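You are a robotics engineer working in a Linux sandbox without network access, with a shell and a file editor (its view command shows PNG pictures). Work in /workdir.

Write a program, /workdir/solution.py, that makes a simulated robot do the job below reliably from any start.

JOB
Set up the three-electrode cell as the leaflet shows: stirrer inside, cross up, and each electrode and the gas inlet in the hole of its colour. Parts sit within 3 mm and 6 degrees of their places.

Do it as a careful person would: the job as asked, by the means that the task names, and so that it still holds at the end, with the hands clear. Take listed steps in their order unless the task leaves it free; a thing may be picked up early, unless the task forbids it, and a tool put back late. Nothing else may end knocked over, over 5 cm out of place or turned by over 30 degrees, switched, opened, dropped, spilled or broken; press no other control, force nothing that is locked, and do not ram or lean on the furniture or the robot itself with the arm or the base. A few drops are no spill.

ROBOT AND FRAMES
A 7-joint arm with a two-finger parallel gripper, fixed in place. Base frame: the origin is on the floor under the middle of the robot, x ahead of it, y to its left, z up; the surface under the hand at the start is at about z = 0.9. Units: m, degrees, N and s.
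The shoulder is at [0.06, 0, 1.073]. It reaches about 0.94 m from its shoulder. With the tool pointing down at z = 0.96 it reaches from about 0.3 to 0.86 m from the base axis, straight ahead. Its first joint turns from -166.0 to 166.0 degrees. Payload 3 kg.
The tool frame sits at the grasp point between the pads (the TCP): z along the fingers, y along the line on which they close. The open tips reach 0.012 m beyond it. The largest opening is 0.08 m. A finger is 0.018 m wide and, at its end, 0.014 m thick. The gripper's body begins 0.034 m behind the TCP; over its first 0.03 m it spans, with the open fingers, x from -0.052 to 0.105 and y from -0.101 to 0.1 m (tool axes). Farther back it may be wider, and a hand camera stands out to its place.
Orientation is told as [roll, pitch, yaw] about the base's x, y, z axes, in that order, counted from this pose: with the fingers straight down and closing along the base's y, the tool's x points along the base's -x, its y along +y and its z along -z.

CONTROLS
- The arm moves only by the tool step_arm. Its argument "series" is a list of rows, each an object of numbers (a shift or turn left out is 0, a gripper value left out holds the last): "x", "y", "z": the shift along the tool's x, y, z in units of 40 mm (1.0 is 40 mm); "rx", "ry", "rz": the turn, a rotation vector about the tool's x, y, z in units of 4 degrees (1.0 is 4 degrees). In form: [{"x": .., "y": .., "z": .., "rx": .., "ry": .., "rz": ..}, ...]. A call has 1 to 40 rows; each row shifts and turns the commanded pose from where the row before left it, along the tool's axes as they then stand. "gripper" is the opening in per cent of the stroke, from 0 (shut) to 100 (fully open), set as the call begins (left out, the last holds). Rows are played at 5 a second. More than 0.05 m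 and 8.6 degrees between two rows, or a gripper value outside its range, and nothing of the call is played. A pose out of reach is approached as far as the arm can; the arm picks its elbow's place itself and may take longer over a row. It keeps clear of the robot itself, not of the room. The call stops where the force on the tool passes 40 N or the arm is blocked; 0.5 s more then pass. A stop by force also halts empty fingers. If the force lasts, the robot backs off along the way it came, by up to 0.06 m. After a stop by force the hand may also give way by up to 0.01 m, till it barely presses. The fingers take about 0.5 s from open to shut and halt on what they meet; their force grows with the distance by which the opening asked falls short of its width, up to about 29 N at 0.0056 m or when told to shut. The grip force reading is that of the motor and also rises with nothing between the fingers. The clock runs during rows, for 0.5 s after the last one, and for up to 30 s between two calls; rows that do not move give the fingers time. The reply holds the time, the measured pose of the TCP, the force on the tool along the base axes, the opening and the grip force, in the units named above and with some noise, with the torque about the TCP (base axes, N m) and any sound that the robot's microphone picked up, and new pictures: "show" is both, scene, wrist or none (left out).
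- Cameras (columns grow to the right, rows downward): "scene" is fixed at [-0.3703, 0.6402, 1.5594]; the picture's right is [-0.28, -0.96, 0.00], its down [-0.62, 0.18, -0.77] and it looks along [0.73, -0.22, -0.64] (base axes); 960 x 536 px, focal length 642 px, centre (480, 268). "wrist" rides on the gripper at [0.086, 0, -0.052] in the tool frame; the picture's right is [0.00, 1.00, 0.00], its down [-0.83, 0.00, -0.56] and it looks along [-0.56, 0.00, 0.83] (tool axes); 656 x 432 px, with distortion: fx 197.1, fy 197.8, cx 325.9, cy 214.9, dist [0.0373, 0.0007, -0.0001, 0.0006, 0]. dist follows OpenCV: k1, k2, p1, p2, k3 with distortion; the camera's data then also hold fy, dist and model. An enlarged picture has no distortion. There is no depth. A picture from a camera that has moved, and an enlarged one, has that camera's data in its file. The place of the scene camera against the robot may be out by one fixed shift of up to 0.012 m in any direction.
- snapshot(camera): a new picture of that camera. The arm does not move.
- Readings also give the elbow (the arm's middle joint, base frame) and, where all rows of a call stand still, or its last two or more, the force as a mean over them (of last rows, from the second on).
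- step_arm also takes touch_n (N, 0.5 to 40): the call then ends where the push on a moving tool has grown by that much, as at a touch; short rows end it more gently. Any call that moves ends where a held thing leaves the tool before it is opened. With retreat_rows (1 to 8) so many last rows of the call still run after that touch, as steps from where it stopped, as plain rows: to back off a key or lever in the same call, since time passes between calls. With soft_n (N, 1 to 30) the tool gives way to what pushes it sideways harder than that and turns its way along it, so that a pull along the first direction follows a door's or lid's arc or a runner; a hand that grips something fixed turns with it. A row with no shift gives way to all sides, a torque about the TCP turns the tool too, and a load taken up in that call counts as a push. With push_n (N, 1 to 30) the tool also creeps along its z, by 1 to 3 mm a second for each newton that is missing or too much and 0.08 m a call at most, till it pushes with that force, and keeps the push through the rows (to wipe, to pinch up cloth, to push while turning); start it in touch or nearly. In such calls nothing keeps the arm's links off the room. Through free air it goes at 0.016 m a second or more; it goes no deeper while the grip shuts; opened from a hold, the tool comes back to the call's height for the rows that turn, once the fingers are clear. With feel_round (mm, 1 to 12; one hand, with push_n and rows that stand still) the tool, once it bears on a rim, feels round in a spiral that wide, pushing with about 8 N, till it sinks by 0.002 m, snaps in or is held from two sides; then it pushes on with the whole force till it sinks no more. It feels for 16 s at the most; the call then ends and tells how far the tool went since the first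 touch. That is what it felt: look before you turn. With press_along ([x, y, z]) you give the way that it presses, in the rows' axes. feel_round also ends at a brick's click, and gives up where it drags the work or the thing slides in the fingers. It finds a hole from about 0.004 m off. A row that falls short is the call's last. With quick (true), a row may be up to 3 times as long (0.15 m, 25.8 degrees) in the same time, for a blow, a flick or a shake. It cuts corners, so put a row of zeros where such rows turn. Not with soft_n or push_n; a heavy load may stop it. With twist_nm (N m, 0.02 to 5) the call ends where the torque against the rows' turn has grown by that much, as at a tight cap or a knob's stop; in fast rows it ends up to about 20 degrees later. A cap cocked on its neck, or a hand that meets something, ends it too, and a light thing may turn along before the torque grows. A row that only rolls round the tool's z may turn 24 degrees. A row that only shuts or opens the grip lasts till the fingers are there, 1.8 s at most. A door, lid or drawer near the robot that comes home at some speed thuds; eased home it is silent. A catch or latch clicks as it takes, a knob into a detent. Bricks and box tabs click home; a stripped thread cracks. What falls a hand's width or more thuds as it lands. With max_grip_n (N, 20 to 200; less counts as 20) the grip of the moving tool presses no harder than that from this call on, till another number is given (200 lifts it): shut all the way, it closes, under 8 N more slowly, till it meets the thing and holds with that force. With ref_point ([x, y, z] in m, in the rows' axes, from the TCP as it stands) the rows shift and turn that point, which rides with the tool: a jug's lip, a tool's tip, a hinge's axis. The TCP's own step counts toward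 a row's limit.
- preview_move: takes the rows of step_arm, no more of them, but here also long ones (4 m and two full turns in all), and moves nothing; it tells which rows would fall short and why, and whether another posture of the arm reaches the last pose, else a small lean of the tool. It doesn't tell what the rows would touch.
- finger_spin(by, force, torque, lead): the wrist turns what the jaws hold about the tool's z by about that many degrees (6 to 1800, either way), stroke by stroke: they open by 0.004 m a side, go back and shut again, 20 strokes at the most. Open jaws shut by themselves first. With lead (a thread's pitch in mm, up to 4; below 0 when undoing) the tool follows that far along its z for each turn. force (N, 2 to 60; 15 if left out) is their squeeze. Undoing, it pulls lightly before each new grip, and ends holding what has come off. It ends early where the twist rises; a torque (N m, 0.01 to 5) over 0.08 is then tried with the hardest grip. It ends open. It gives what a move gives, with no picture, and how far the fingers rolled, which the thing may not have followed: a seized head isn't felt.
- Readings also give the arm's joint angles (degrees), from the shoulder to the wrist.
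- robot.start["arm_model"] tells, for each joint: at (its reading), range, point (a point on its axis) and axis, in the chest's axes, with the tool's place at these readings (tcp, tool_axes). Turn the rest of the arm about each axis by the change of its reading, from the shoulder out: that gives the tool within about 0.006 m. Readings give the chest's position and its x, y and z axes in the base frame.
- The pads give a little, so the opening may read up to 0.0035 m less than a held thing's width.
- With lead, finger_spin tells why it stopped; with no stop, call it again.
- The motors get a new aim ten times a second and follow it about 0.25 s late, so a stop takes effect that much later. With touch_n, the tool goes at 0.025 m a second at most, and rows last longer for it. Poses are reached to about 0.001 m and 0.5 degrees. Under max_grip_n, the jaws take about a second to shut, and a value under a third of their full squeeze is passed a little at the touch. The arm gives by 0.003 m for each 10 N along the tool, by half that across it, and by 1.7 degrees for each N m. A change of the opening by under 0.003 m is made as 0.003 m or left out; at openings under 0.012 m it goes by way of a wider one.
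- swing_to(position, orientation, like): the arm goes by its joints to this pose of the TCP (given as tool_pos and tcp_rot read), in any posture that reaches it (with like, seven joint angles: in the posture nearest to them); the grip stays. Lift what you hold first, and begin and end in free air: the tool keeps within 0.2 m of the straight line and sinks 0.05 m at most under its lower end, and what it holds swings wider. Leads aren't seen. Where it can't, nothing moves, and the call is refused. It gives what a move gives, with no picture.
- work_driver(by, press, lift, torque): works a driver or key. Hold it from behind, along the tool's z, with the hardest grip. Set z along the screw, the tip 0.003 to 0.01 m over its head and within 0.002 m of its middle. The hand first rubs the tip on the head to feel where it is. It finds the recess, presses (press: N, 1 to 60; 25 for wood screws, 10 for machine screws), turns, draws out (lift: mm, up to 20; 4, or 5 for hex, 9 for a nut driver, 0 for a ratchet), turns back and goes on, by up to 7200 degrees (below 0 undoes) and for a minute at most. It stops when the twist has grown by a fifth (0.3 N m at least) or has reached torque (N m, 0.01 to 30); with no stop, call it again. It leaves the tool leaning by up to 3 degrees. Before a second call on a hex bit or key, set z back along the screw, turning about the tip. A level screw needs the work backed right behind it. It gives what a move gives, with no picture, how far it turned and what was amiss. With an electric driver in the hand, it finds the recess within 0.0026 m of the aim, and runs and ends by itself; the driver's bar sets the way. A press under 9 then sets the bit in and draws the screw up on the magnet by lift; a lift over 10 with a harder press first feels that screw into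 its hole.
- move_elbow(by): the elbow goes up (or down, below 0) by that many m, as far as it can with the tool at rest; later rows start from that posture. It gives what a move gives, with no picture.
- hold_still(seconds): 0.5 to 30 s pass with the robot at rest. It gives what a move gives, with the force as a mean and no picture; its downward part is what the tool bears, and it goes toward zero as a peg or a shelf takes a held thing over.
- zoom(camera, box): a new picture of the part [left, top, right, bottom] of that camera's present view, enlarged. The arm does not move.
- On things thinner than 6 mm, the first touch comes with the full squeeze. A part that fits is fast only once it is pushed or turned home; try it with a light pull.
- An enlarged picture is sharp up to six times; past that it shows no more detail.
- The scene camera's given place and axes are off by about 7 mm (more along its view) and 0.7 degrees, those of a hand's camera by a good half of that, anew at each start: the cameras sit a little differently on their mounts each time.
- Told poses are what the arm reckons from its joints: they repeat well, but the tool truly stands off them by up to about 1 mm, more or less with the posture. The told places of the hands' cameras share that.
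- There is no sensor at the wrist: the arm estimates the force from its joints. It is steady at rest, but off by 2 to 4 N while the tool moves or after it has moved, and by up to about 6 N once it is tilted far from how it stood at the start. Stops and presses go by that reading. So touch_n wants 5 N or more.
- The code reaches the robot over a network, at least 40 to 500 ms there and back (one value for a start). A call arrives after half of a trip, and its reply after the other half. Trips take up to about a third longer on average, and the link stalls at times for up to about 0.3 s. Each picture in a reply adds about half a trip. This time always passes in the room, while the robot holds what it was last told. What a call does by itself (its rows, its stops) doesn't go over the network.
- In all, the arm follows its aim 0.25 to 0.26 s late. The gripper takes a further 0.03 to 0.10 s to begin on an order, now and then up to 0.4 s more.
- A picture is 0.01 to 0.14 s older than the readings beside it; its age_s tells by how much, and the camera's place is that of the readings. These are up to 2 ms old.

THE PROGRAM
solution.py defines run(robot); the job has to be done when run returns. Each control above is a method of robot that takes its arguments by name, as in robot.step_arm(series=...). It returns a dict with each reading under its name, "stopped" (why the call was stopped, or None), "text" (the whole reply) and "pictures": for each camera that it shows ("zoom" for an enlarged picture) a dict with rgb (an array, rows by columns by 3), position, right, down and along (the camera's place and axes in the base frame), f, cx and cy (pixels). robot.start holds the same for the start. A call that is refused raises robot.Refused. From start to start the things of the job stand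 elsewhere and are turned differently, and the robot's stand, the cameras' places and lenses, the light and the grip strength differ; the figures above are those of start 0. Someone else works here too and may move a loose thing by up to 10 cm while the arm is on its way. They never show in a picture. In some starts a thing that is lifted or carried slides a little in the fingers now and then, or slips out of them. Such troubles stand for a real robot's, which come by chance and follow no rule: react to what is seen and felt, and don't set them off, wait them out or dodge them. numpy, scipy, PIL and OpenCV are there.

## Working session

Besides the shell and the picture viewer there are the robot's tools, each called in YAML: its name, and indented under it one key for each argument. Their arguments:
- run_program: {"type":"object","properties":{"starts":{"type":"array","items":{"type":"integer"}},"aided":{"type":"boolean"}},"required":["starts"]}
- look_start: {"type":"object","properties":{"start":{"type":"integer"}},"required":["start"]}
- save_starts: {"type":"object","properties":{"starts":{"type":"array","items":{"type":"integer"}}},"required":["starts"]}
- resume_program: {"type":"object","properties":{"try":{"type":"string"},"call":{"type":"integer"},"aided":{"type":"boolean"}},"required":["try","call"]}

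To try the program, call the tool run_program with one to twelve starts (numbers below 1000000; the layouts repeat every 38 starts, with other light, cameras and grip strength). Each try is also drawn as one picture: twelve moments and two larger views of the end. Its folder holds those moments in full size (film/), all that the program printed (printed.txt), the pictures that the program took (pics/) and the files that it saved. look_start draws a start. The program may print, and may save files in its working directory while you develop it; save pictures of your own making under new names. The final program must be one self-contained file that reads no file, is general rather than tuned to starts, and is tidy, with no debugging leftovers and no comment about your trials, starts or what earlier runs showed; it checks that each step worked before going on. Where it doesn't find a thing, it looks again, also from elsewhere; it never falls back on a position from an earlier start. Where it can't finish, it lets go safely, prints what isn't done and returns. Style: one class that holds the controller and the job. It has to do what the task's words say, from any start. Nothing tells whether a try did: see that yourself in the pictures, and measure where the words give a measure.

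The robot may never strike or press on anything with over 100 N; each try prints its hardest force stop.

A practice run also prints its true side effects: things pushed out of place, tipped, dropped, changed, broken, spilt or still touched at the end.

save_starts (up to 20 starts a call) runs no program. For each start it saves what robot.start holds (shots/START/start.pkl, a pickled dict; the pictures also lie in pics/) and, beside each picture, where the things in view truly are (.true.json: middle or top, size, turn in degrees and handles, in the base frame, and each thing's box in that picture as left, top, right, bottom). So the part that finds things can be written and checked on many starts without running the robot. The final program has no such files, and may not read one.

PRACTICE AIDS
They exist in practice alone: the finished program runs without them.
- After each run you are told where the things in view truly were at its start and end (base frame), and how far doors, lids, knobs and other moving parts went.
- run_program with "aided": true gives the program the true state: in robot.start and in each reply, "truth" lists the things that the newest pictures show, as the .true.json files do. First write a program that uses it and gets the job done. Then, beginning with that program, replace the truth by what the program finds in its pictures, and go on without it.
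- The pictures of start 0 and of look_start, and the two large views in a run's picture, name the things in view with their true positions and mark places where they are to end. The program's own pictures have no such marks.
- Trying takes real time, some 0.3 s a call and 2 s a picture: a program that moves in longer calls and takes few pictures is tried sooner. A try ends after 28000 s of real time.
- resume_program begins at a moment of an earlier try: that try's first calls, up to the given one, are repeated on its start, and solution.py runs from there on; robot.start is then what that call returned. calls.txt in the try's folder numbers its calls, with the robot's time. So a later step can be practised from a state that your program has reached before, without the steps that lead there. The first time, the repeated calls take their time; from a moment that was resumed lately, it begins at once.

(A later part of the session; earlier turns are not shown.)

View /tmp/m.png

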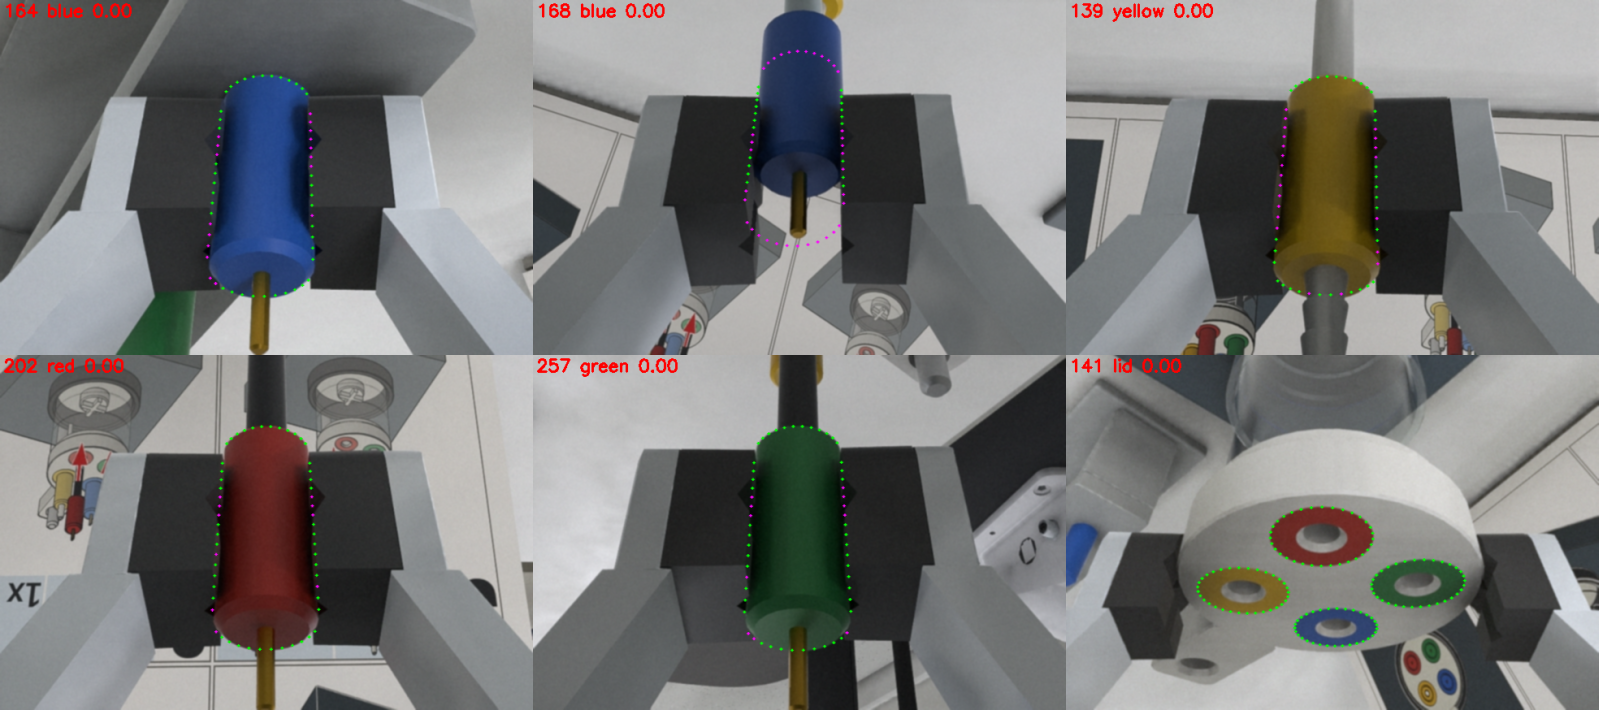

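```bash
cd /workdir; ls; ls dev; cat dev/mk.sh; cat dev/a_head.py dev/b_init.py
```

```text
dev
pics
runs
shots
solution.py
start0
a_head.py
b_init.py
base.py
bundle.py
c_see.py
core.py
d_move.py
e1.py
e2.py
e3.py
e4.py
e5.py
e6.py
e7.py
e_job.py
ed.py
lg.sh
m1.py
m2.py
m3.py
m4.py
m5.py
meas.py
mk.sh
mont.py
off.py
old
ov.py
p1.pkl
p2.pkl
p5.pkl
seg.sh
z_debug.py
zm.sh
#!/bin/bash
cd /workdir/dev; cat a_head.py b_init.py d_move.py c_see.py e_job.py > core.py
if [ "$1" = final ]; then cp core.py ../solution.py; else cat core.py z_debug.py $1 > ../solution.py; fi
python3 -m pyflakes core.py 2>/dev/null; python3 -c "import ast;ast.parse(open('/workdir/solution.py').read())"; wc -l core.py
"""Sets up the three-electrode cell as the leaflet shows.

Lengths are in mm and angles in degrees; a pose is a 4 x 4 matrix. Every thing is found and measured
with the wrist camera, by fitting the outlines of its known shape to the edges in the pictures.
"""
import itertools

import cv2
import numpy as np
from numpy.linalg import inv, norm
from scipy.ndimage import gaussian_filter1d, uniform_filter1d
from scipy.optimize import minimize
from scipy.spatial.transform import Rotation

BENCH_Z = 900.0
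SHOULDER = np.array([60.0, 0.0, 1073.0])
FINGERS_DOWN = np.diag([-1.0, 1.0, -1.0, 1.0])

# Frames: the stand's lies under the middle of its ring with y towards the rod, the lid's under its
# plug with y towards the tab, an electrode's under its cap, the leaflet's in its printed face.
RING_FLOOR, GLASS_FLOOR, LID_SEAT, LID_TOP, HOLDER_TOP = 30.0, 4.0, 83.0, 19.0, 60.0
HOLES = {"yellow": (12, 12), "blue": (-12, 12), "red": (12, -12), "green": (-12, -12)}
STEPS = ("glass", "stirrer", "lid", *HOLES)
TITLES = {"stand": "stand", "glass": "glass", "stirrer": "stirrer", "lid": "lid", "yellow": "gas inlet",
          "blue": "reference electrode", "red": "counter electrode", "green": "working electrode"}

# Solids as (half width, half depth, corner radius, y of the middle, lowest z, highest z).
ELECTRODE = ((0, 0, 6, 0, 0, 24), (0, 0, 2.5, 0, 24, 34), (0, 0, 3, 0, -46, 0))
SOLIDS = {
    "stand": ((62, 65, 0, 7, 0, 28), (0, 0, 35.2, 0, 28, 44), (0, 0, 4, 50, 28, 114)),
    "glass": ((0, 0, 29, 0, 0, 60),),
    "stirrer": ((0, 0, 11, 0, 0, 13),),
    "lid": ((0, 0, 29.5, 0, 0, 19), (8.5, 15, 0, 44, 7, 19)),
    "holder": ((88, 34, 0, 0, 0, 10), (84, 17, 0, 0, 0, 60)),
    "leaflet": ((214, 156, 0, 152, -200, 5),),
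    **{colour: ELECTRODE for colour in HOLES},
}

# Brightness of the leaflet's face in squares of 20 mm, from its top row down.
LEAFLET_LEAN = 62.0
LEAFLET_PRINT = (
    "878887777878899999999", "899987899778998789988", "999988999889987889888",
    "999899977998778998799", "985689966886666897699", "955538766675665786668",
    "843368655775776665568", "998798987886666788788", "788887888889999877778",
    "998898988989769844546", "998899966988557833535", "997788866885443634535",
    "966568655573334734535", "865578655688757833335", "887788877778888777777",
)

# For each kind of outline, the mix of red, green and blue that is higher on its left side.
MIXES = {
    "light": (1 / 3, 1 / 3, 1 / 3), "dark": (-1 / 3, -1 / 3, -1 / 3),
    "either": (1 / 3, 1 / 3, 1 / 3), "line": (1 / 3, 1 / 3, 1 / 3),
    "red": (1, -0.5, -0.5), "green": (-0.7, 1, -0.3), "blue": (-0.7, -0.3, 1), "yellow": (0.6, 0.4, -1),
}
HUES = {"red": 0, "yellow": 46, "green": 135, "blue": 220}


def frame(place=(0, 0, 0), yaw=0.0, turn=(0, 0, 0)):
    """The pose at a place, turned by yaw about z and then by the rotation vector turn."""
    pose = np.eye(4)
    spin = Rotation.from_rotvec([turn, (0, 0, yaw)], degrees=True).as_matrix()
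    pose[:3, :3], pose[:3, 3] = spin[0] @ spin[1], place
    return pose


def apply(pose, points):
    return np.asarray(points, float) @ pose[:3, :3].T + pose[:3, 3]


def shifted(pose, shift):
    return frame(shift) @ pose


def turn_of(pose):
    return Rotation.from_matrix(pose[:3, :3]).as_rotvec(degrees=True)


def bearing(vector):
    return float(np.degrees(np.arctan2(vector[1], vector[0])))


def heading(angle):
    return np.array([np.cos(np.radians(angle)), np.sin(np.radians(angle)), 0.0])


def lean_of(pose):
    return float(np.degrees(np.arccos(np.clip(pose[2, 2], -1, 1))))


def middle_of(name, pose):
    return apply(pose, (0, 0, SOLIDS[name][0][5] / 2))


def arc(radius, z, first=0.0, last=360.0, middle=(0, 0), count=48):
    angles = np.radians(first + (last - first) * (np.arange(count) + 0.5) / count)
    return np.c_[radius * np.cos(angles), radius * np.sin(angles), 0 * angles] + (*middle, z)


def line(start, end, count=16):
    return np.linspace(np.array(start, float), np.array(end, float), count)


def skin(x, y, z, pitch):
    """Points all over the surface of the box with these ranges."""
    ticks = [np.linspace(low, high, int(np.ceil((high - low) / pitch)) + 1) for low, high in (x, y, z)]
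    points = np.stack(np.meshgrid(*ticks), axis=-1).reshape(-1, 3)
    return points[((points == points.min(0)) | (points == points.max(0))).any(1)]


LEAST_SHARE = {"stand": 0.5, "glass": 0.42, "stirrer": 0.6, "lid": 0.5, "cap": 0.5}

# For each part: height of the finger tips in its frame, its width between the pads, the opening
# before the grip, the opening that lets it go, and how far above its place it first meets anything.
GRIPS = {
    "glass": (38.0, 57.4, 80, 72, 15),
    "stirrer": (9.8, 15.4, 30, 18.6, 32),
    "lid": (8.5, 58.4, 80, 70, 25),
    **{colour: (4.0, 11.2, 30, 20, 46) for colour in HOLES},
}
STIRRER_FALL = 29.0
HOVER = 70.0
TOUCH_N = 7.0


class CellBuilder:
    """The controller of the arm and the job of setting up the cell."""

    def __init__(self, robot):
        self.robot = robot
        self.tool, self.gap = np.eye(4), 80.0
        self.read(robot.start)
        self.lens = robot.start["pictures"]["wrist"]
        camera = np.eye(4)
        axes = np.column_stack([self.lens[axis] for axis in ("right", "down", "along")])
        camera[:3, :3] = Rotation.from_matrix(axes).as_matrix()
        camera[:3, 3] = 1000 * np.array(self.lens["position"])
        self.mount = inv(self.tool) @ camera
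        self.finger = np.concatenate([skin((-9, 9), (0, 14), (-6, 12), 4.5),
                                      skin((-10, 10), (3, 20), (-15, -8), 7),
                                      skin((-10.5, 10.5), (3, 27), (-34, -20), 7)])
        self.body = np.concatenate([skin((-22, 22), (-101, 101), (-50, -34), 9),
                                    skin((-32, 32), (-103, 103), (-100, -58), 22),
                                    skin((-52, -28), (-20, 20), (-83, -46), 12),
                                    skin((75, 111), (-14, 14), (-82, -46), 10),
                                    *(arc(radius, z, count=20) for radius, z in
                                      ((90, -115), (90, -150), (50, -200), (50, -250), (50, -295)))])
        self.white = None
        self.bench = BENCH_Z
        self.calibrated = False
        self.poses, self.slots, self.feet, self.overview, self.phantoms, self.done = {}, {}, [], [], [], []
        self.held, self.held_width, self.in_hand, self.sight_error = None, 0.0, np.eye(4), np.eye(4)
```

```bash
cd /workdir; cat dev/d_move.py
```

```text
    # ------------------------------------------------------------------ room and reach

    def hand_points(self, gap):
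        finger = self.finger + (0, gap / 2, 0)
        return np.concatenate([finger, finger * (1, -1, 1), self.body])

    @staticmethod
    def thing_points(name):
        points = []
        for wide, deep, radius, middle, low, high in SOLIDS[name]:
            points.append(skin((-wide, wide), (middle - deep, middle + deep), (low, high), 6) if wide else
                          np.concatenate([arc(radius, z, count=int(6 + radius)) for z in
                                          np.linspace(low, high, 2 + int((high - low) / 10))]))
        return np.concatenate(points)

    def distances(self, points, skip=()):
        """How far each point is from the known things."""
        least = np.full(len(points), np.inf)
        for name, pose in self.poses.items():
            if name not in skip:
                x, y, z = apply(inv(pose), points).T
                for wide, deep, radius, middle, low, high in SOLIDS[name]:
                    side = np.hypot(np.maximum(abs(x) - wide, 0), np.maximum(abs(y - middle) - deep, 0)) - radius
                    level = np.maximum(low - z, z - high)
                    least = np.minimum(least, np.hypot(np.maximum(side, 0), np.maximum(level, 0)))
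        return least

    @staticmethod
    def wrist(tool):
        """Where the arm's wrist joint stands for a pose of the tool."""
        flange = tool[:3, 3] - 207 * tool[:3, 2]
        outward = heading(bearing(flange - SHOULDER))
        outward -= tool[:3, 2] * (outward @ tool[:3, 2])
        return flange - 88 * outward / norm(outward)

    def room(self, tool, gap, near=(), load=None):
        """The least distance of the hand, the wrist and any load (points) from the known things.

        The fingers are free to come close to the things that are named as near.
        """
        fingers, body = np.split(apply(tool, self.hand_points(gap)), [2 * len(self.finger)])
        fingers = fingers if load is None else np.concatenate([fingers, apply(tool, load)])
        wrist = self.wrist(tool)
        forearm = wrist + np.outer((0, 0.15, 0.3), SHOULDER + (0, 0, 250) - wrist)
        distances = self.distances(np.concatenate([body, forearm]))
        return min(distances[:-3].min(), distances[-3:].min() - 75, self.distances(fingers, near).min(),
                   body[:, 2].min() - self.bench - 5, wrist[2] - self.bench - 68)

    @staticmethod
    def posture(tool):
        """The tool's tilt from straight down (a rotation vector) and its yaw, as the wrist counts it."""
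        axis = np.cross((0, 0, -1), tool[:3, 2])
        tilt = axis * np.degrees(np.arccos(np.clip(-tool[2, 2], -1, 1))) / max(norm(axis), 1e-9)
        azimuth = bearing(tool[:3, 3] - SHOULDER)
        yaw = bearing(-(frame(turn=-tilt) @ tool)[:3, 0])
        return tilt, azimuth + (yaw - azimuth + 134) % 360 - 134

    def roll(self, tool):
        """The yaw of the hand against the arm: at 0 the camera is on the robot's side."""
        return self.posture(tool)[1] - bearing(tool[:3, 3] - SHOULDER)

    def in_reach(self, tool):
        return (330 < norm(self.wrist(tool) - SHOULDER) < 708 and norm(tool[:2, 3] - SHOULDER[:2]) > 280
                and -95 < self.roll(tool) < 187)

    def between(self, start, end, pace, turn=7.0):
        """Poses from after start up to end, no more than pace and turn apart."""
        (tilt_a, yaw_a), (tilt_b, yaw_b) = self.posture(start), self.posture(end)
        way = end[:3, 3] - start[:3, 3]
        count = int(max(norm(way) / pace, (abs(yaw_b - yaw_a) + norm(tilt_b - tilt_a)) / turn)) + 1
        return [frame(start[:3, 3] + way * share, yaw_a + (yaw_b - yaw_a) * share,
                      tilt_a + (tilt_b - tilt_a) * share) @ FINGERS_DOWN
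                for share in np.arange(1, count + 1) / count]

    def route(self, goal):
        """Corners of the lowest way to a goal that keeps well clear of things."""
        load = None if self.held is None else apply(self.in_hand, self.thing_points(self.held))

        def raised(tool, z, back):
            inward = -heading(bearing(tool[:3, 3] - SHOULDER))
            tool = shifted(tool, inward * back + (0, 0, max(z - tool[2, 3], 0)))
            for _ in range(25):
                if norm(self.wrist(tool) - SHOULDER) > 708:
                    tool = shifted(tool, inward * 10)
            return tool

        ends = [(tool[:2, 3], self.room(tool, self.gap, load=load) - 1.5) for tool in (self.tool, goal)]
        best, best_slack = None, -12.0
        for z, back in itertools.product((0, 1010, 1050, 1090, 1130, 1180, 1250), (0, 70)):
            corners = [raised(self.tool, z, back), raised(goal, z, back), goal]
            slack = np.inf
            for start, end in zip([self.tool, *corners], corners):
                for tool in self.between(start, end, 12, 6):
                    if slack > best_slack:
                        room = self.room(tool, self.gap, load=load)
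                        wanted = min(20, *(least + norm(tool[:2, 3] - place) / 4 for place, least in ends))
                        slack = min(slack, room - wanted if room > min(wanted, 1.0) else -np.inf)
            if slack >= 0:
                return corners
            if slack > best_slack:
                best, best_slack = corners, slack
        if best is None:
            raise RuntimeError("no clear way for the arm")
        return best

    # ------------------------------------------------------------------ moving

    def read(self, reply):
        self.tool = np.eye(4)
        self.tool[:3, :3] = Rotation.from_euler("xyz", reply["tcp_rot"], degrees=True).as_matrix()
        self.tool[:3, 3] = 1000 * np.array(reply["tool_pos"])
        self.tool = self.tool @ FINGERS_DOWN
        self.gap = 1000 * reply["grip_width"]
        return reply

    def rows(self, path):
        rows = []
        for start, end in zip([self.tool, *path], path):
            step = inv(start) @ end
            values = (*(step[:3, 3] / 40), *(turn_of(step) / 4))
            rows.append(dict(zip(("x", "y", "z", "rx", "ry", "rz"), map(float, values))))
        return rows

    def play(self, rows, **options):
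        """Plays rows; returns whether the arm was stopped. Raises if a held thing has left the hand."""
        for first in range(0, len(rows), 40):
            reply = self.read(self.robot.step_arm(series=rows[first:first + 40], **options))
            if self.held and self.gap < self.held_width - 3:
                name, self.held = self.held, None
                raise RuntimeError(f"the {TITLES[name]} slipped out of the fingers")
            if reply["stopped"]:
                return True
        return False

    def glide(self, corners, pace, **options):
        """Moves in straight lines through the corners; returns whether the arm was stopped."""
        path = []
        for start, end in zip([self.tool, *corners], corners):
            if norm(end - start) > 1e-6:
                path += self.between(start, end, pace) + [end]
        return self.play(self.rows(path or corners), **options)

    def travel(self, goal):
        stopped = self.glide(self.route(goal), 30 if self.held else 42)
        if stopped or norm(self.tool[:3, 3] - goal[:3, 3]) > 8:
            raise RuntimeError("the arm did not get where it was sent")

    def feel(self, goal, stages, lead=(0, 0, 0), pace=5.0):
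        """Shifts the tool towards a goal, up to a touch; returns whether it touched.

        It stops at each of the stages (shifts from the goal) to work off its error, which it
        counts at the leading point of the tool frame.
        """
        for stage in stages:
            way = apply(goal, lead) + stage - apply(self.tool, lead)
            if self.glide([shifted(self.tool, way)], pace, touch_n=TOUCH_N):
                return True
        return False

    def set_gap(self, gap):
        self.play([{"z": 0.0}] * 4, gripper=float(gap / 0.8))

    def withdraw(self, by):
        """Goes straight up, or back along the fingers where that is out of reach."""
        up = shifted(self.tool, (0, 0, by))
        self.glide([up if self.in_reach(up) else self.tool @ frame((0, 0, -by))], 12)
```

```bash
cd /workdir; cat dev/c_see.py
```

```text
    # ------------------------------------------------------------------ pictures

    def picture(self, low=(0, 0), high=(1, 1)):
        """An undistorted view of a part of the wrist camera's field, given in shares of it."""
        size = np.array(self.lens["rgb"].shape[1::-1], float)
        box = [float(value) for value in (*(size * low), *(size * high))]
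        return self.develop(self.robot.zoom(camera="wrist", box=box)["pictures"]["zoom"])

    def picture_of(self, pose, half, low, high):
        """An enlarged view that takes in a cylinder round the z axis of a pose."""
        points = np.concatenate([arc(half, z, count=12) for z in (low, high)])
        rays = apply(inv(self.tool @ self.mount) @ pose, points)
        rays = rays[:, :2] / np.maximum(rays[:, 2:], 1.0)
        rays *= 1 + self.lens["dist"][0] * np.minimum((rays ** 2).sum(1, keepdims=True), 4)
        pixels = rays * self.lens["f"] + (self.lens["cx"], self.lens["cy"])
        shares = np.clip(pixels / self.lens["rgb"].shape[1::-1], 0, 1)
        span = np.clip(1.08 * np.ptp(shares, axis=0).max(), 0.2, 1)
        corner = np.clip((shares.min(0) + shares.max(0) - span) / 2, 0, 1 - span)
        return self.picture(corner, corner + span)

    def develop(self, shot):
        """Turns a picture into a view, in whose colours the bench is about (1, 1, 1)."""
        rgb = cv2.GaussianBlur(np.asarray(shot["rgb"], np.float32), (0, 0), 0.8)
        if self.white is None:
            grey = rgb.mean(2)
            self.white = np.median(rgb[grey >= np.percentile(grey, 60)], axis=0)
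        rgb /= self.white
        rgb /= np.percentile(rgb.mean(2), 88)
        lens = np.array([[shot["f"], 0, shot["cx"] - 0.5], [0, shot["f"], shot["cy"] - 0.5], [0, 0, 1]])
        free = np.ones(rgb.shape[:2], np.float32)
        hand = apply(inv(self.mount), self.hand_points(self.gap))
        for point in hand[(hand[:, 2] > 25) & (norm(hand[:, :2], axis=1) < 3 * hand[:, 2])]:
            middle = (lens @ point / point[2])[:2].astype(int)
            cv2.circle(free, tuple(middle.tolist()), int(4.5 * shot["f"] / point[2]), 0, -1)
        return {"rgb": rgb, "free": free, "lens": lens, "tool": self.tool.copy()}

    def eye(self, view):
        return (view["tool"] @ self.mount)[:3, 3]

    def project(self, view, points, mount=None):
        camera = view["tool"] @ (self.mount if mount is None else mount)
        rays = (points - camera[:3, 3]) @ camera[:3, :3] @ view["lens"].T
        return rays[..., :2] / np.maximum(rays[..., 2:], 1.0)

    def top_view(self, view, z, middle, half, step=1.0):
        """The level z as seen from above (x to the right, y downward), and where it is in view."""
        size = (int(2 * half / step) + 1,) * 2
        camera = view["tool"] @ self.mount
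        corner = np.array([middle[0] - half, middle[1] - half, z]) - camera[:3, 3]
        warp = view["lens"] @ camera[:3, :3].T @ np.c_[(step, 0, 0), (0, step, 0), corner]
        shrink = step * view["lens"][0, 0] / norm(corner + (half, half, 0))
        source = cv2.GaussianBlur(view["rgb"], (0, 0), max(shrink / 2.5, 0.1))
        flags = cv2.WARP_INVERSE_MAP | cv2.INTER_LINEAR
        return (cv2.warpPerspective(source, warp, size, flags=flags, borderMode=cv2.BORDER_REPLICATE),
                cv2.warpPerspective(view["free"], warp, size, flags=flags) > 0.99)

    # ------------------------------------------------------------------ fitting shapes to edges

    @staticmethod
    def outlines(name, eye):
        """The outlines of a thing, in its own frame, as (kind, points[, which of them show])."""
        near = bearing(eye)

        def sides(kind, radius, low, high):
            swing = np.degrees(np.arccos(min(radius / max(norm(eye[:2]), 1e-6), 1.0)))
            right, left = radius * heading(near + swing), radius * heading(near - swing)
            return [(kind, line(right + (0, 0, low), right + (0, 0, high))),
                    (kind, line(left + (0, 0, high), left + (0, 0, low)))]

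        def through(points, radius, z):
            crossing = points + (eye - points) * (z - points[:, 2:]) / (eye[2] - points[:, 2:])
            return norm(crossing[:, :2], axis=1) < radius

        if name == "stand":
            floor, lip = arc(29.3, RING_FLOOR), arc(29.2, 41.7)
            found = [("light", floor, through(floor, 28.4, 41.7)),
                     ("light", lip, through(lip, 28.5, RING_FLOOR))]
            corners = np.array([(61.5, -57.5, 28), (61.5, 71.4, 28), (-61.5, 71.4, 28), (-61.5, -57.5, 28)])
            return found + [("dark", line(start, end, 28)[3:-3])
                            for start, end in zip(corners, np.roll(corners, -1, axis=0))
                            if np.cross(end - start, eye - start)[2] > 0]
        if name == "glass":
            return [("line", arc(29.1, 22.6)), ("line", arc(29.1, 40.8)),
                    ("either", arc(28.9, 59, near + 90, near + 270, count=24)),
                    ("either", arc(26.4, 59, near - 70, near + 70, count=20)),
                    ("either", arc(28.9, 1.6, near - 70, near + 70, count=20)), *sides("either", 28.7, 4, 56)]
        if name == "seated glass":
            return [("light", arc(29, 60))]
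        if name == "stirrer":
            rib = (line((3.5, -1.5, 13), (9, -1.5, 13), 6), line((9, 1.5, 13), (3.5, 1.5, 13), 6))
            found = [("light", apply(frame(yaw=yaw), side)) for yaw in range(0, 360, 90) for side in rib]
            return found + [("light", arc(11, 8.3, near - 70, near + 70, count=14))]
        if name == "held stirrer":
            return [("either", arc(11, 0, near - 75, near + 75, count=24)), *sides("either", 11, 1, 8),
                    ("either", arc(11, 8.3, near - 60, near + 60, count=16))]
        if name == "lid":
            return [(colour, arc(8.85, LID_TOP, middle=hole, count=32)) for colour, hole in HOLES.items()]
        return [*sides(name, 6, 2, 22), (name, arc(6, 0.5, near - 70, near + 70, count=12)),
                (name, arc(6, 23, near + 105, near + 255, count=12))]

    def edges(self, view, name, pose, mount, reach):
        """For points along a thing's outlines: the edge found across each, within reach of it."""
        eye = apply(inv(pose), (view["tool"] @ mount)[:3, 3])
        width = max(reach * view["lens"][0, 0] / norm(eye), 2.5)
        pitch = max(0.5, width / 16)
        steps = np.arange(-int(width / pitch) - 5, int(width / pitch) + 6) * pitch
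        found = []
        for kind, points, *shows in self.outlines(name, eye):
            pixels = self.project(view, apply(pose, points), mount)
            along = np.gradient(pixels, axis=0)
            left = along[:, ::-1] * (1, -1) / (norm(along, axis=1, keepdims=True) + 1e-9)
            grid = np.float32(pixels[:, None] + left[:, None] * steps[:, None])
            strip = cv2.remap(view["rgb"], grid[..., 0], grid[..., 1], cv2.INTER_LINEAR,
                              borderMode=cv2.BORDER_REPLICATE) @ np.array(MIXES[kind])
            strip = gaussian_filter1d(uniform_filter1d(strip, 3, axis=0), 0.8, axis=1)
            if kind == "line":
                strength = (strip[:, :-8] + strip[:, 8:]) / 2 - strip[:, 4:-4]
            else:
                strength = strip[:, 5:-3] - strip[:, 3:-5]
                strength = np.abs(strength) if kind == "either" else strength
            offsets = steps[4:-4]
            best = (strength / (1 + (offsets / width) ** 2))[:, 1:-1].argmax(1) + 1
            before, peak, after = (strength[np.arange(len(best)), best + k] for k in (-1, 0, 1))
            bend = np.minimum(before - 2 * peak + after, -1e-9)
            offset = offsets[best] + pitch * np.clip((before - after) / bend / 2, -1, 1)
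            keep = ((pixels > 2) & (pixels < np.array(view["free"].shape[::-1]) - 3)).all(1)
            keep &= shows[0] if shows else True
            found.append(np.c_[points, left, pixels + left * offset[:, None], offset, peak > 0.004][keep])
        return np.concatenate(found), width

    def fit(self, name, pose, views, spread, reach=4.0, axes=None, mount_spread=(0,) * 6):
        """Moves a pose, by about spread in the given axes, till the outlines lie on the edges.

        Returns the pose, the share of the outlines that found an edge in the poorest view, and the
        camera's mount, which moves too if it is given a spread.
        """
        pivot = np.eye(4) if axes is None else axes.copy()
        pivot[:3, 3] = middle_of(name.split()[-1], pose)
        local = inv(pivot) @ pose
        spread = np.array([*spread, *mount_spread], float)
        basis = np.diag(spread)[:, spread > 0]

        def moved(state):
            change = basis @ state
            return (pivot @ frame(change[:3], turn=change[3:6]) @ local,
                    self.mount @ frame(change[6:9], turn=change[9:]))

        def misses(state, marks):
            now, mount = moved(state)
            return np.concatenate([((self.project(view, apply(now, m[:, :3]), mount) - m[:, 5:7])
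                                    * m[:, 3:5]).sum(1) for view, m in zip(views, marks)])

        state, unit = np.zeros(basis.shape[1]), np.eye(basis.shape[1])
        for span in np.geomspace(reach, 0.6, 5):
            marks, widths = zip(*(self.edges(view, name, *moved(state), span) for view in views))
            sharp = np.concatenate([m[:, 8] for m in marks])
            scale = np.concatenate([np.full(len(m), width / 5) for m, width in zip(marks, widths)])
            miss = misses(state, marks)
            slopes = np.stack([(misses(state + 0.01 * d, marks) - miss) / 0.01 for d in unit], axis=1)
            step = np.zeros(len(state))
            for softness in (4, 2, 1, 1):
                weight = sharp / (1 + ((miss + slopes @ step) / scale / softness) ** 2) / (2 * scale) ** 2
                step = -np.linalg.solve(slopes.T @ (slopes * weight[:, None]) + unit,
                                        slopes.T @ (weight * miss) + state)
            state += step
        shares = []
        for view in views:
            marks, width = self.edges(view, name, *moved(state), 1.6)
            hits = (np.abs(marks[:, 7]) < max(0.8, width / 5)) & (marks[:, 8] > 0)
            shares.append(hits.sum() / max(len(hits), 40))
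        pose, mount = moved(state)
        return pose, min(shares), mount

    # ------------------------------------------------------------------ searching pictures

    @staticmethod
    def peaks(score, middle, half, floor, apart):
        """Place and index of the best maxima of a map that is laid out like a top view."""
        score, step = np.array(score, np.float32), 2 * half / (len(score) - 1)
        for _ in range(24):
            _, highest, _, (column, row) = cv2.minMaxLoc(score)
            if highest < floor:
                return
            yield np.array([column, row]) * step + middle[:2] - half, (row, column)
            cv2.circle(score, (column, row), int(apart / step), -1.0, -1)

    def blobs(self, view, z, middle, half, colour):
        """Middles of the patches of a colour that are about the size of a cap or a ring."""
        rgb, seen = self.top_view(view, z, middle, half)
        hue, saturation, value = cv2.split(cv2.cvtColor(rgb, cv2.COLOR_RGB2HSV))
        mask = (np.abs((hue - HUES[colour] + 180) % 360 - 180) < (35 if colour == "green" else 18))
        mask &= seen & (saturation > (0.48 if colour == "blue" else 0.36)) & (saturation * value > 0.09)
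        _, _, stats, middles = cv2.connectedComponentsWithStats(np.uint8(mask))
        return [place + middle[:2] - half for place, area in zip(middles[1:], stats[1:, 4]) if 50 < area < 900]

    def guess_stand(self, view, z, middle, half):
        rgb, seen = self.top_view(view, z + 28, middle, half + 100, 2.0)
        dark = np.float32((rgb.mean(2) < 0.47) & seen)
        radius = np.hypot(*np.mgrid[-100:101:2, -100:101:2])
        plate, around = (radius > 37) & (radius < 55), (radius > 90) & (radius < 100)
        score = cv2.filter2D(dark, -1, plate / plate.sum() - 0.5 * around / around.sum())[50:-50, 50:-50]
        for place, (row, column) in self.peaks(cv2.GaussianBlur(score, (0, 0), 2), middle, half, 0.55, 50):
            rim = arc(73, 0)[:, :2]
            corners = dark[tuple(np.int32(rim[:, ::-1] / 2 + (row + 50, column + 50)).T)]
            yaw = np.angle((corners * (rim @ (1, 1j)) ** 4).sum(), deg=True) / 4 + 45
            for quarter in range(0, 360, 90):
                yield frame((*place, z), yaw + quarter)

    def guess_glass(self, view, z, middle, half):
        x, y = np.mgrid[-33:34, -33:34][::-1]
        score = 0.0
        for height, radius in ((0, 29), (22, 29), (40, 29), (60, 29), (60, 26.4)):
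            rgb, seen = self.top_view(view, z + height, middle, half + 33)
            grey = cv2.GaussianBlur(rgb.mean(2), (0, 0), 0.6)
            gx, gy = (cv2.Sobel(grey, -1, *order, scale=1 / 8) for order in ((1, 0), (0, 1)))
            power, cosine, sine = (cv2.GaussianBlur(part, (0, 0), 1.0)
                                   for part in (gx * gx + gy * gy, gx * gx - gy * gy, 2 * gx * gy))
            ring = np.exp(-(np.hypot(x, y) - radius) ** 2 / 2 + 2j * np.arctan2(y, x))
            ring /= np.abs(ring).sum()
            match = sum(cv2.filter2D(part * seen / (power + 0.005 ** 2), -1, kernel)
                        for part, kernel in ((cosine, ring.real), (sine, ring.imag)))
            score = score + match[33:-33, 33:-33] / 5
        for place, _ in self.peaks(score, middle, half, 0.22, 20):
            yield frame((*place, z))

    def guess_stirrer(self, view, z, middle, half):
        rgb, seen = self.top_view(view, z + 13, middle, half + 12, 0.75)
        grey, yaws, scores = rgb.mean(2), range(0, 90, 15), []
        x, y = 0.75 * np.mgrid[-16:17, -16:17][::-1]
        disc = np.float32(np.hypot(x, y) < 9.5)
        disc /= disc.sum()
        variance = cv2.filter2D(grey * grey, -1, disc) - cv2.filter2D(grey, -1, disc) ** 2
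        for yaw in yaws:
            turned = (x + 1j * y) * np.exp(-1j * np.radians(yaw))
            cross = np.clip(2.5 - np.minimum(abs(turned.real), abs(turned.imag)), 0, 1.5)
            cross -= (cross * disc).sum()
            scores.append(cv2.filter2D(grey, -1, cross * disc / np.sqrt((cross ** 2 * disc).sum())))
        score = (np.max(scores, axis=0) * seen / np.sqrt(np.abs(variance) + 0.02 ** 2))[16:-16, 16:-16]
        for place, (row, column) in self.peaks(np.float32(score), middle, half, 0.45, 5):
            yield frame((*place, z), yaws[np.argmax([s[row + 16, column + 16] for s in scores])])

    def guess_lid(self, view, z, middle, half):
        rings = [(complex(*HOLES[colour]), complex(*place)) for colour in HOLES
                 for place in self.blobs(view, z + LID_TOP, middle, half + 28, colour)]
        found = []
        for (hole_a, ring_a), (hole_b, ring_b) in itertools.combinations(rings, 2):
            turn = (ring_a - ring_b) / (hole_a - hole_b) if hole_a != hole_b else 0
            origin = ring_a - turn * hole_a
            support = sum(abs(origin + turn * hole - ring) < 5 for hole, ring in rings)
            if 0.8 < abs(turn) < 1.25 and support >= 3 and all(abs(origin - old) > 10 for old in found):
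                found.append(origin)
                yield frame((origin.real, origin.imag, z), np.angle(turn, deg=True))

    def guesses(self, name, view, z, middle, half):
        """Rough poses of a thing whose origin lies at about z, within half of a middle."""
        if name in HOLES:
            return [frame((*place, z)) for place in self.blobs(view, z + 12, middle, half + 20, name)]
        return list(getattr(self, "guess_" + name)(view, z, middle, half))

    def plausible(self, name, pose, view):
        """False for the leaflet's drawings, for what it hides and for a place that is known to be empty."""
        place = middle_of(name, pose)
        if "leaflet" in self.poses:
            far, near = apply(inv(self.poses["leaflet"]), [place, self.eye(view)])
            crossing = near + (far - near) * near[2] / (near[2] - far[2])
            if far[2] < 6 and abs(crossing[0]) < 210 and crossing[1] < 305:
                return False
        return (norm(place[:2] - SHOULDER[:2]) < 1020
                and all(other != name or norm(place - empty) > 15 for other, empty in self.phantoms))

    def best_fit(self, name, candidates):
        """Of pairs of a view and a rough pose, the pose that fits its view best, or None."""
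        best, best_share = None, LEAST_SHARE.get(name, LEAST_SHARE["cap"])
        spread = {"stand": (6, 6, 0, 0, 0, 10), "stirrer": (6, 6, 0, 0, 0, 10),
                  "lid": (6, 6, 4, 4, 4, 10)}.get(name, (6, 6, 0, 0, 0, 0))
        for view, guess in candidates:
            if self.plausible(name, guess, view):
                pose, share, _ = self.fit(name, guess, [view], spread, 9 if name == "stand" else 3)
                if share > best_share:
                    best, best_share = pose, share
        return best

    def spot(self, name, views, z, middle, half):
        """The pose of a thing in whichever of the views shows it best, or None."""
        return self.best_fit(name, [(view, guess) for view in views
                                    for guess in self.guesses(name, view, z, np.asarray(middle, float), half)])

    def follow(self, name, views, half):
        """The pose of a known thing if the views show it within half of where it was, else None."""
        old = self.poses[name]
        near = [(view, guess) for view in views for guess in self.guesses(name, view, old[2, 3], old[:3, 3], half)]
        return self.best_fit(name, [(view, old) for view in views] + near * (name != "stand"))

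    def spot_leaflet(self, view, middle):
        """The leaflet's pose, from where its print matches the view best, or None."""
        shades = np.array([[float(digit) for digit in row] for row in LEAFLET_PRINT]).ravel()
        x, y = np.meshgrid(np.arange(-200, 201, 20), np.arange(290, 0, -20))
        face = apply(frame(turn=(LEAFLET_LEAN, 0, 0)), np.c_[x.ravel(), y.ravel(), 0 * x.ravel()])
        grey = cv2.GaussianBlur(view["rgb"].mean(2), (0, 0), 3)
        layers = np.dstack([grey, view["free"]])

        def match(places, yaw):
            feet = np.c_[places, np.full(len(places), self.bench)]
            pixels = np.float32(self.project(view, apply(frame(yaw=yaw), face) + feet[:, None]))
            seen, weight = cv2.split(cv2.remap(layers, pixels[..., 0], pixels[..., 1], cv2.INTER_LINEAR))
            total = weight.sum(1, keepdims=True) + 1e-6
            a, b = (part - (part * weight).sum(1, keepdims=True) / total for part in (seen, shades))
            alike = (a * b * weight).sum(1) / np.sqrt((a * a * weight).sum(1) * (b * b * weight).sum(1) + 1e-6)
            return alike * np.minimum(total[:, 0] / 180, 1)

        places = middle[:2] + np.mgrid[-330:331:15, -330:331:15].reshape(2, -1).T
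        yaws = bearing(middle - SHOULDER) - 90 + np.arange(-70, 71, 5)
        scores = np.array([match(places, yaw) for yaw in yaws])
        row, column = np.unravel_index(scores.argmax(), scores.shape)
        first = np.array([*places[column], yaws[row]])
        result = minimize(lambda v: -match(v[None, :2], v[2])[0], first, method="Nelder-Mead",
                          options={"initial_simplex": first + np.r_[np.zeros((1, 3)), np.diag((8, 8, 3))],
                                   "xatol": 0.3})
        if -result.fun < 0.65:
            return None
        return frame((*result.x[:2], self.bench), result.x[2]) @ frame(turn=(LEAFLET_LEAN, 0, 0))
```

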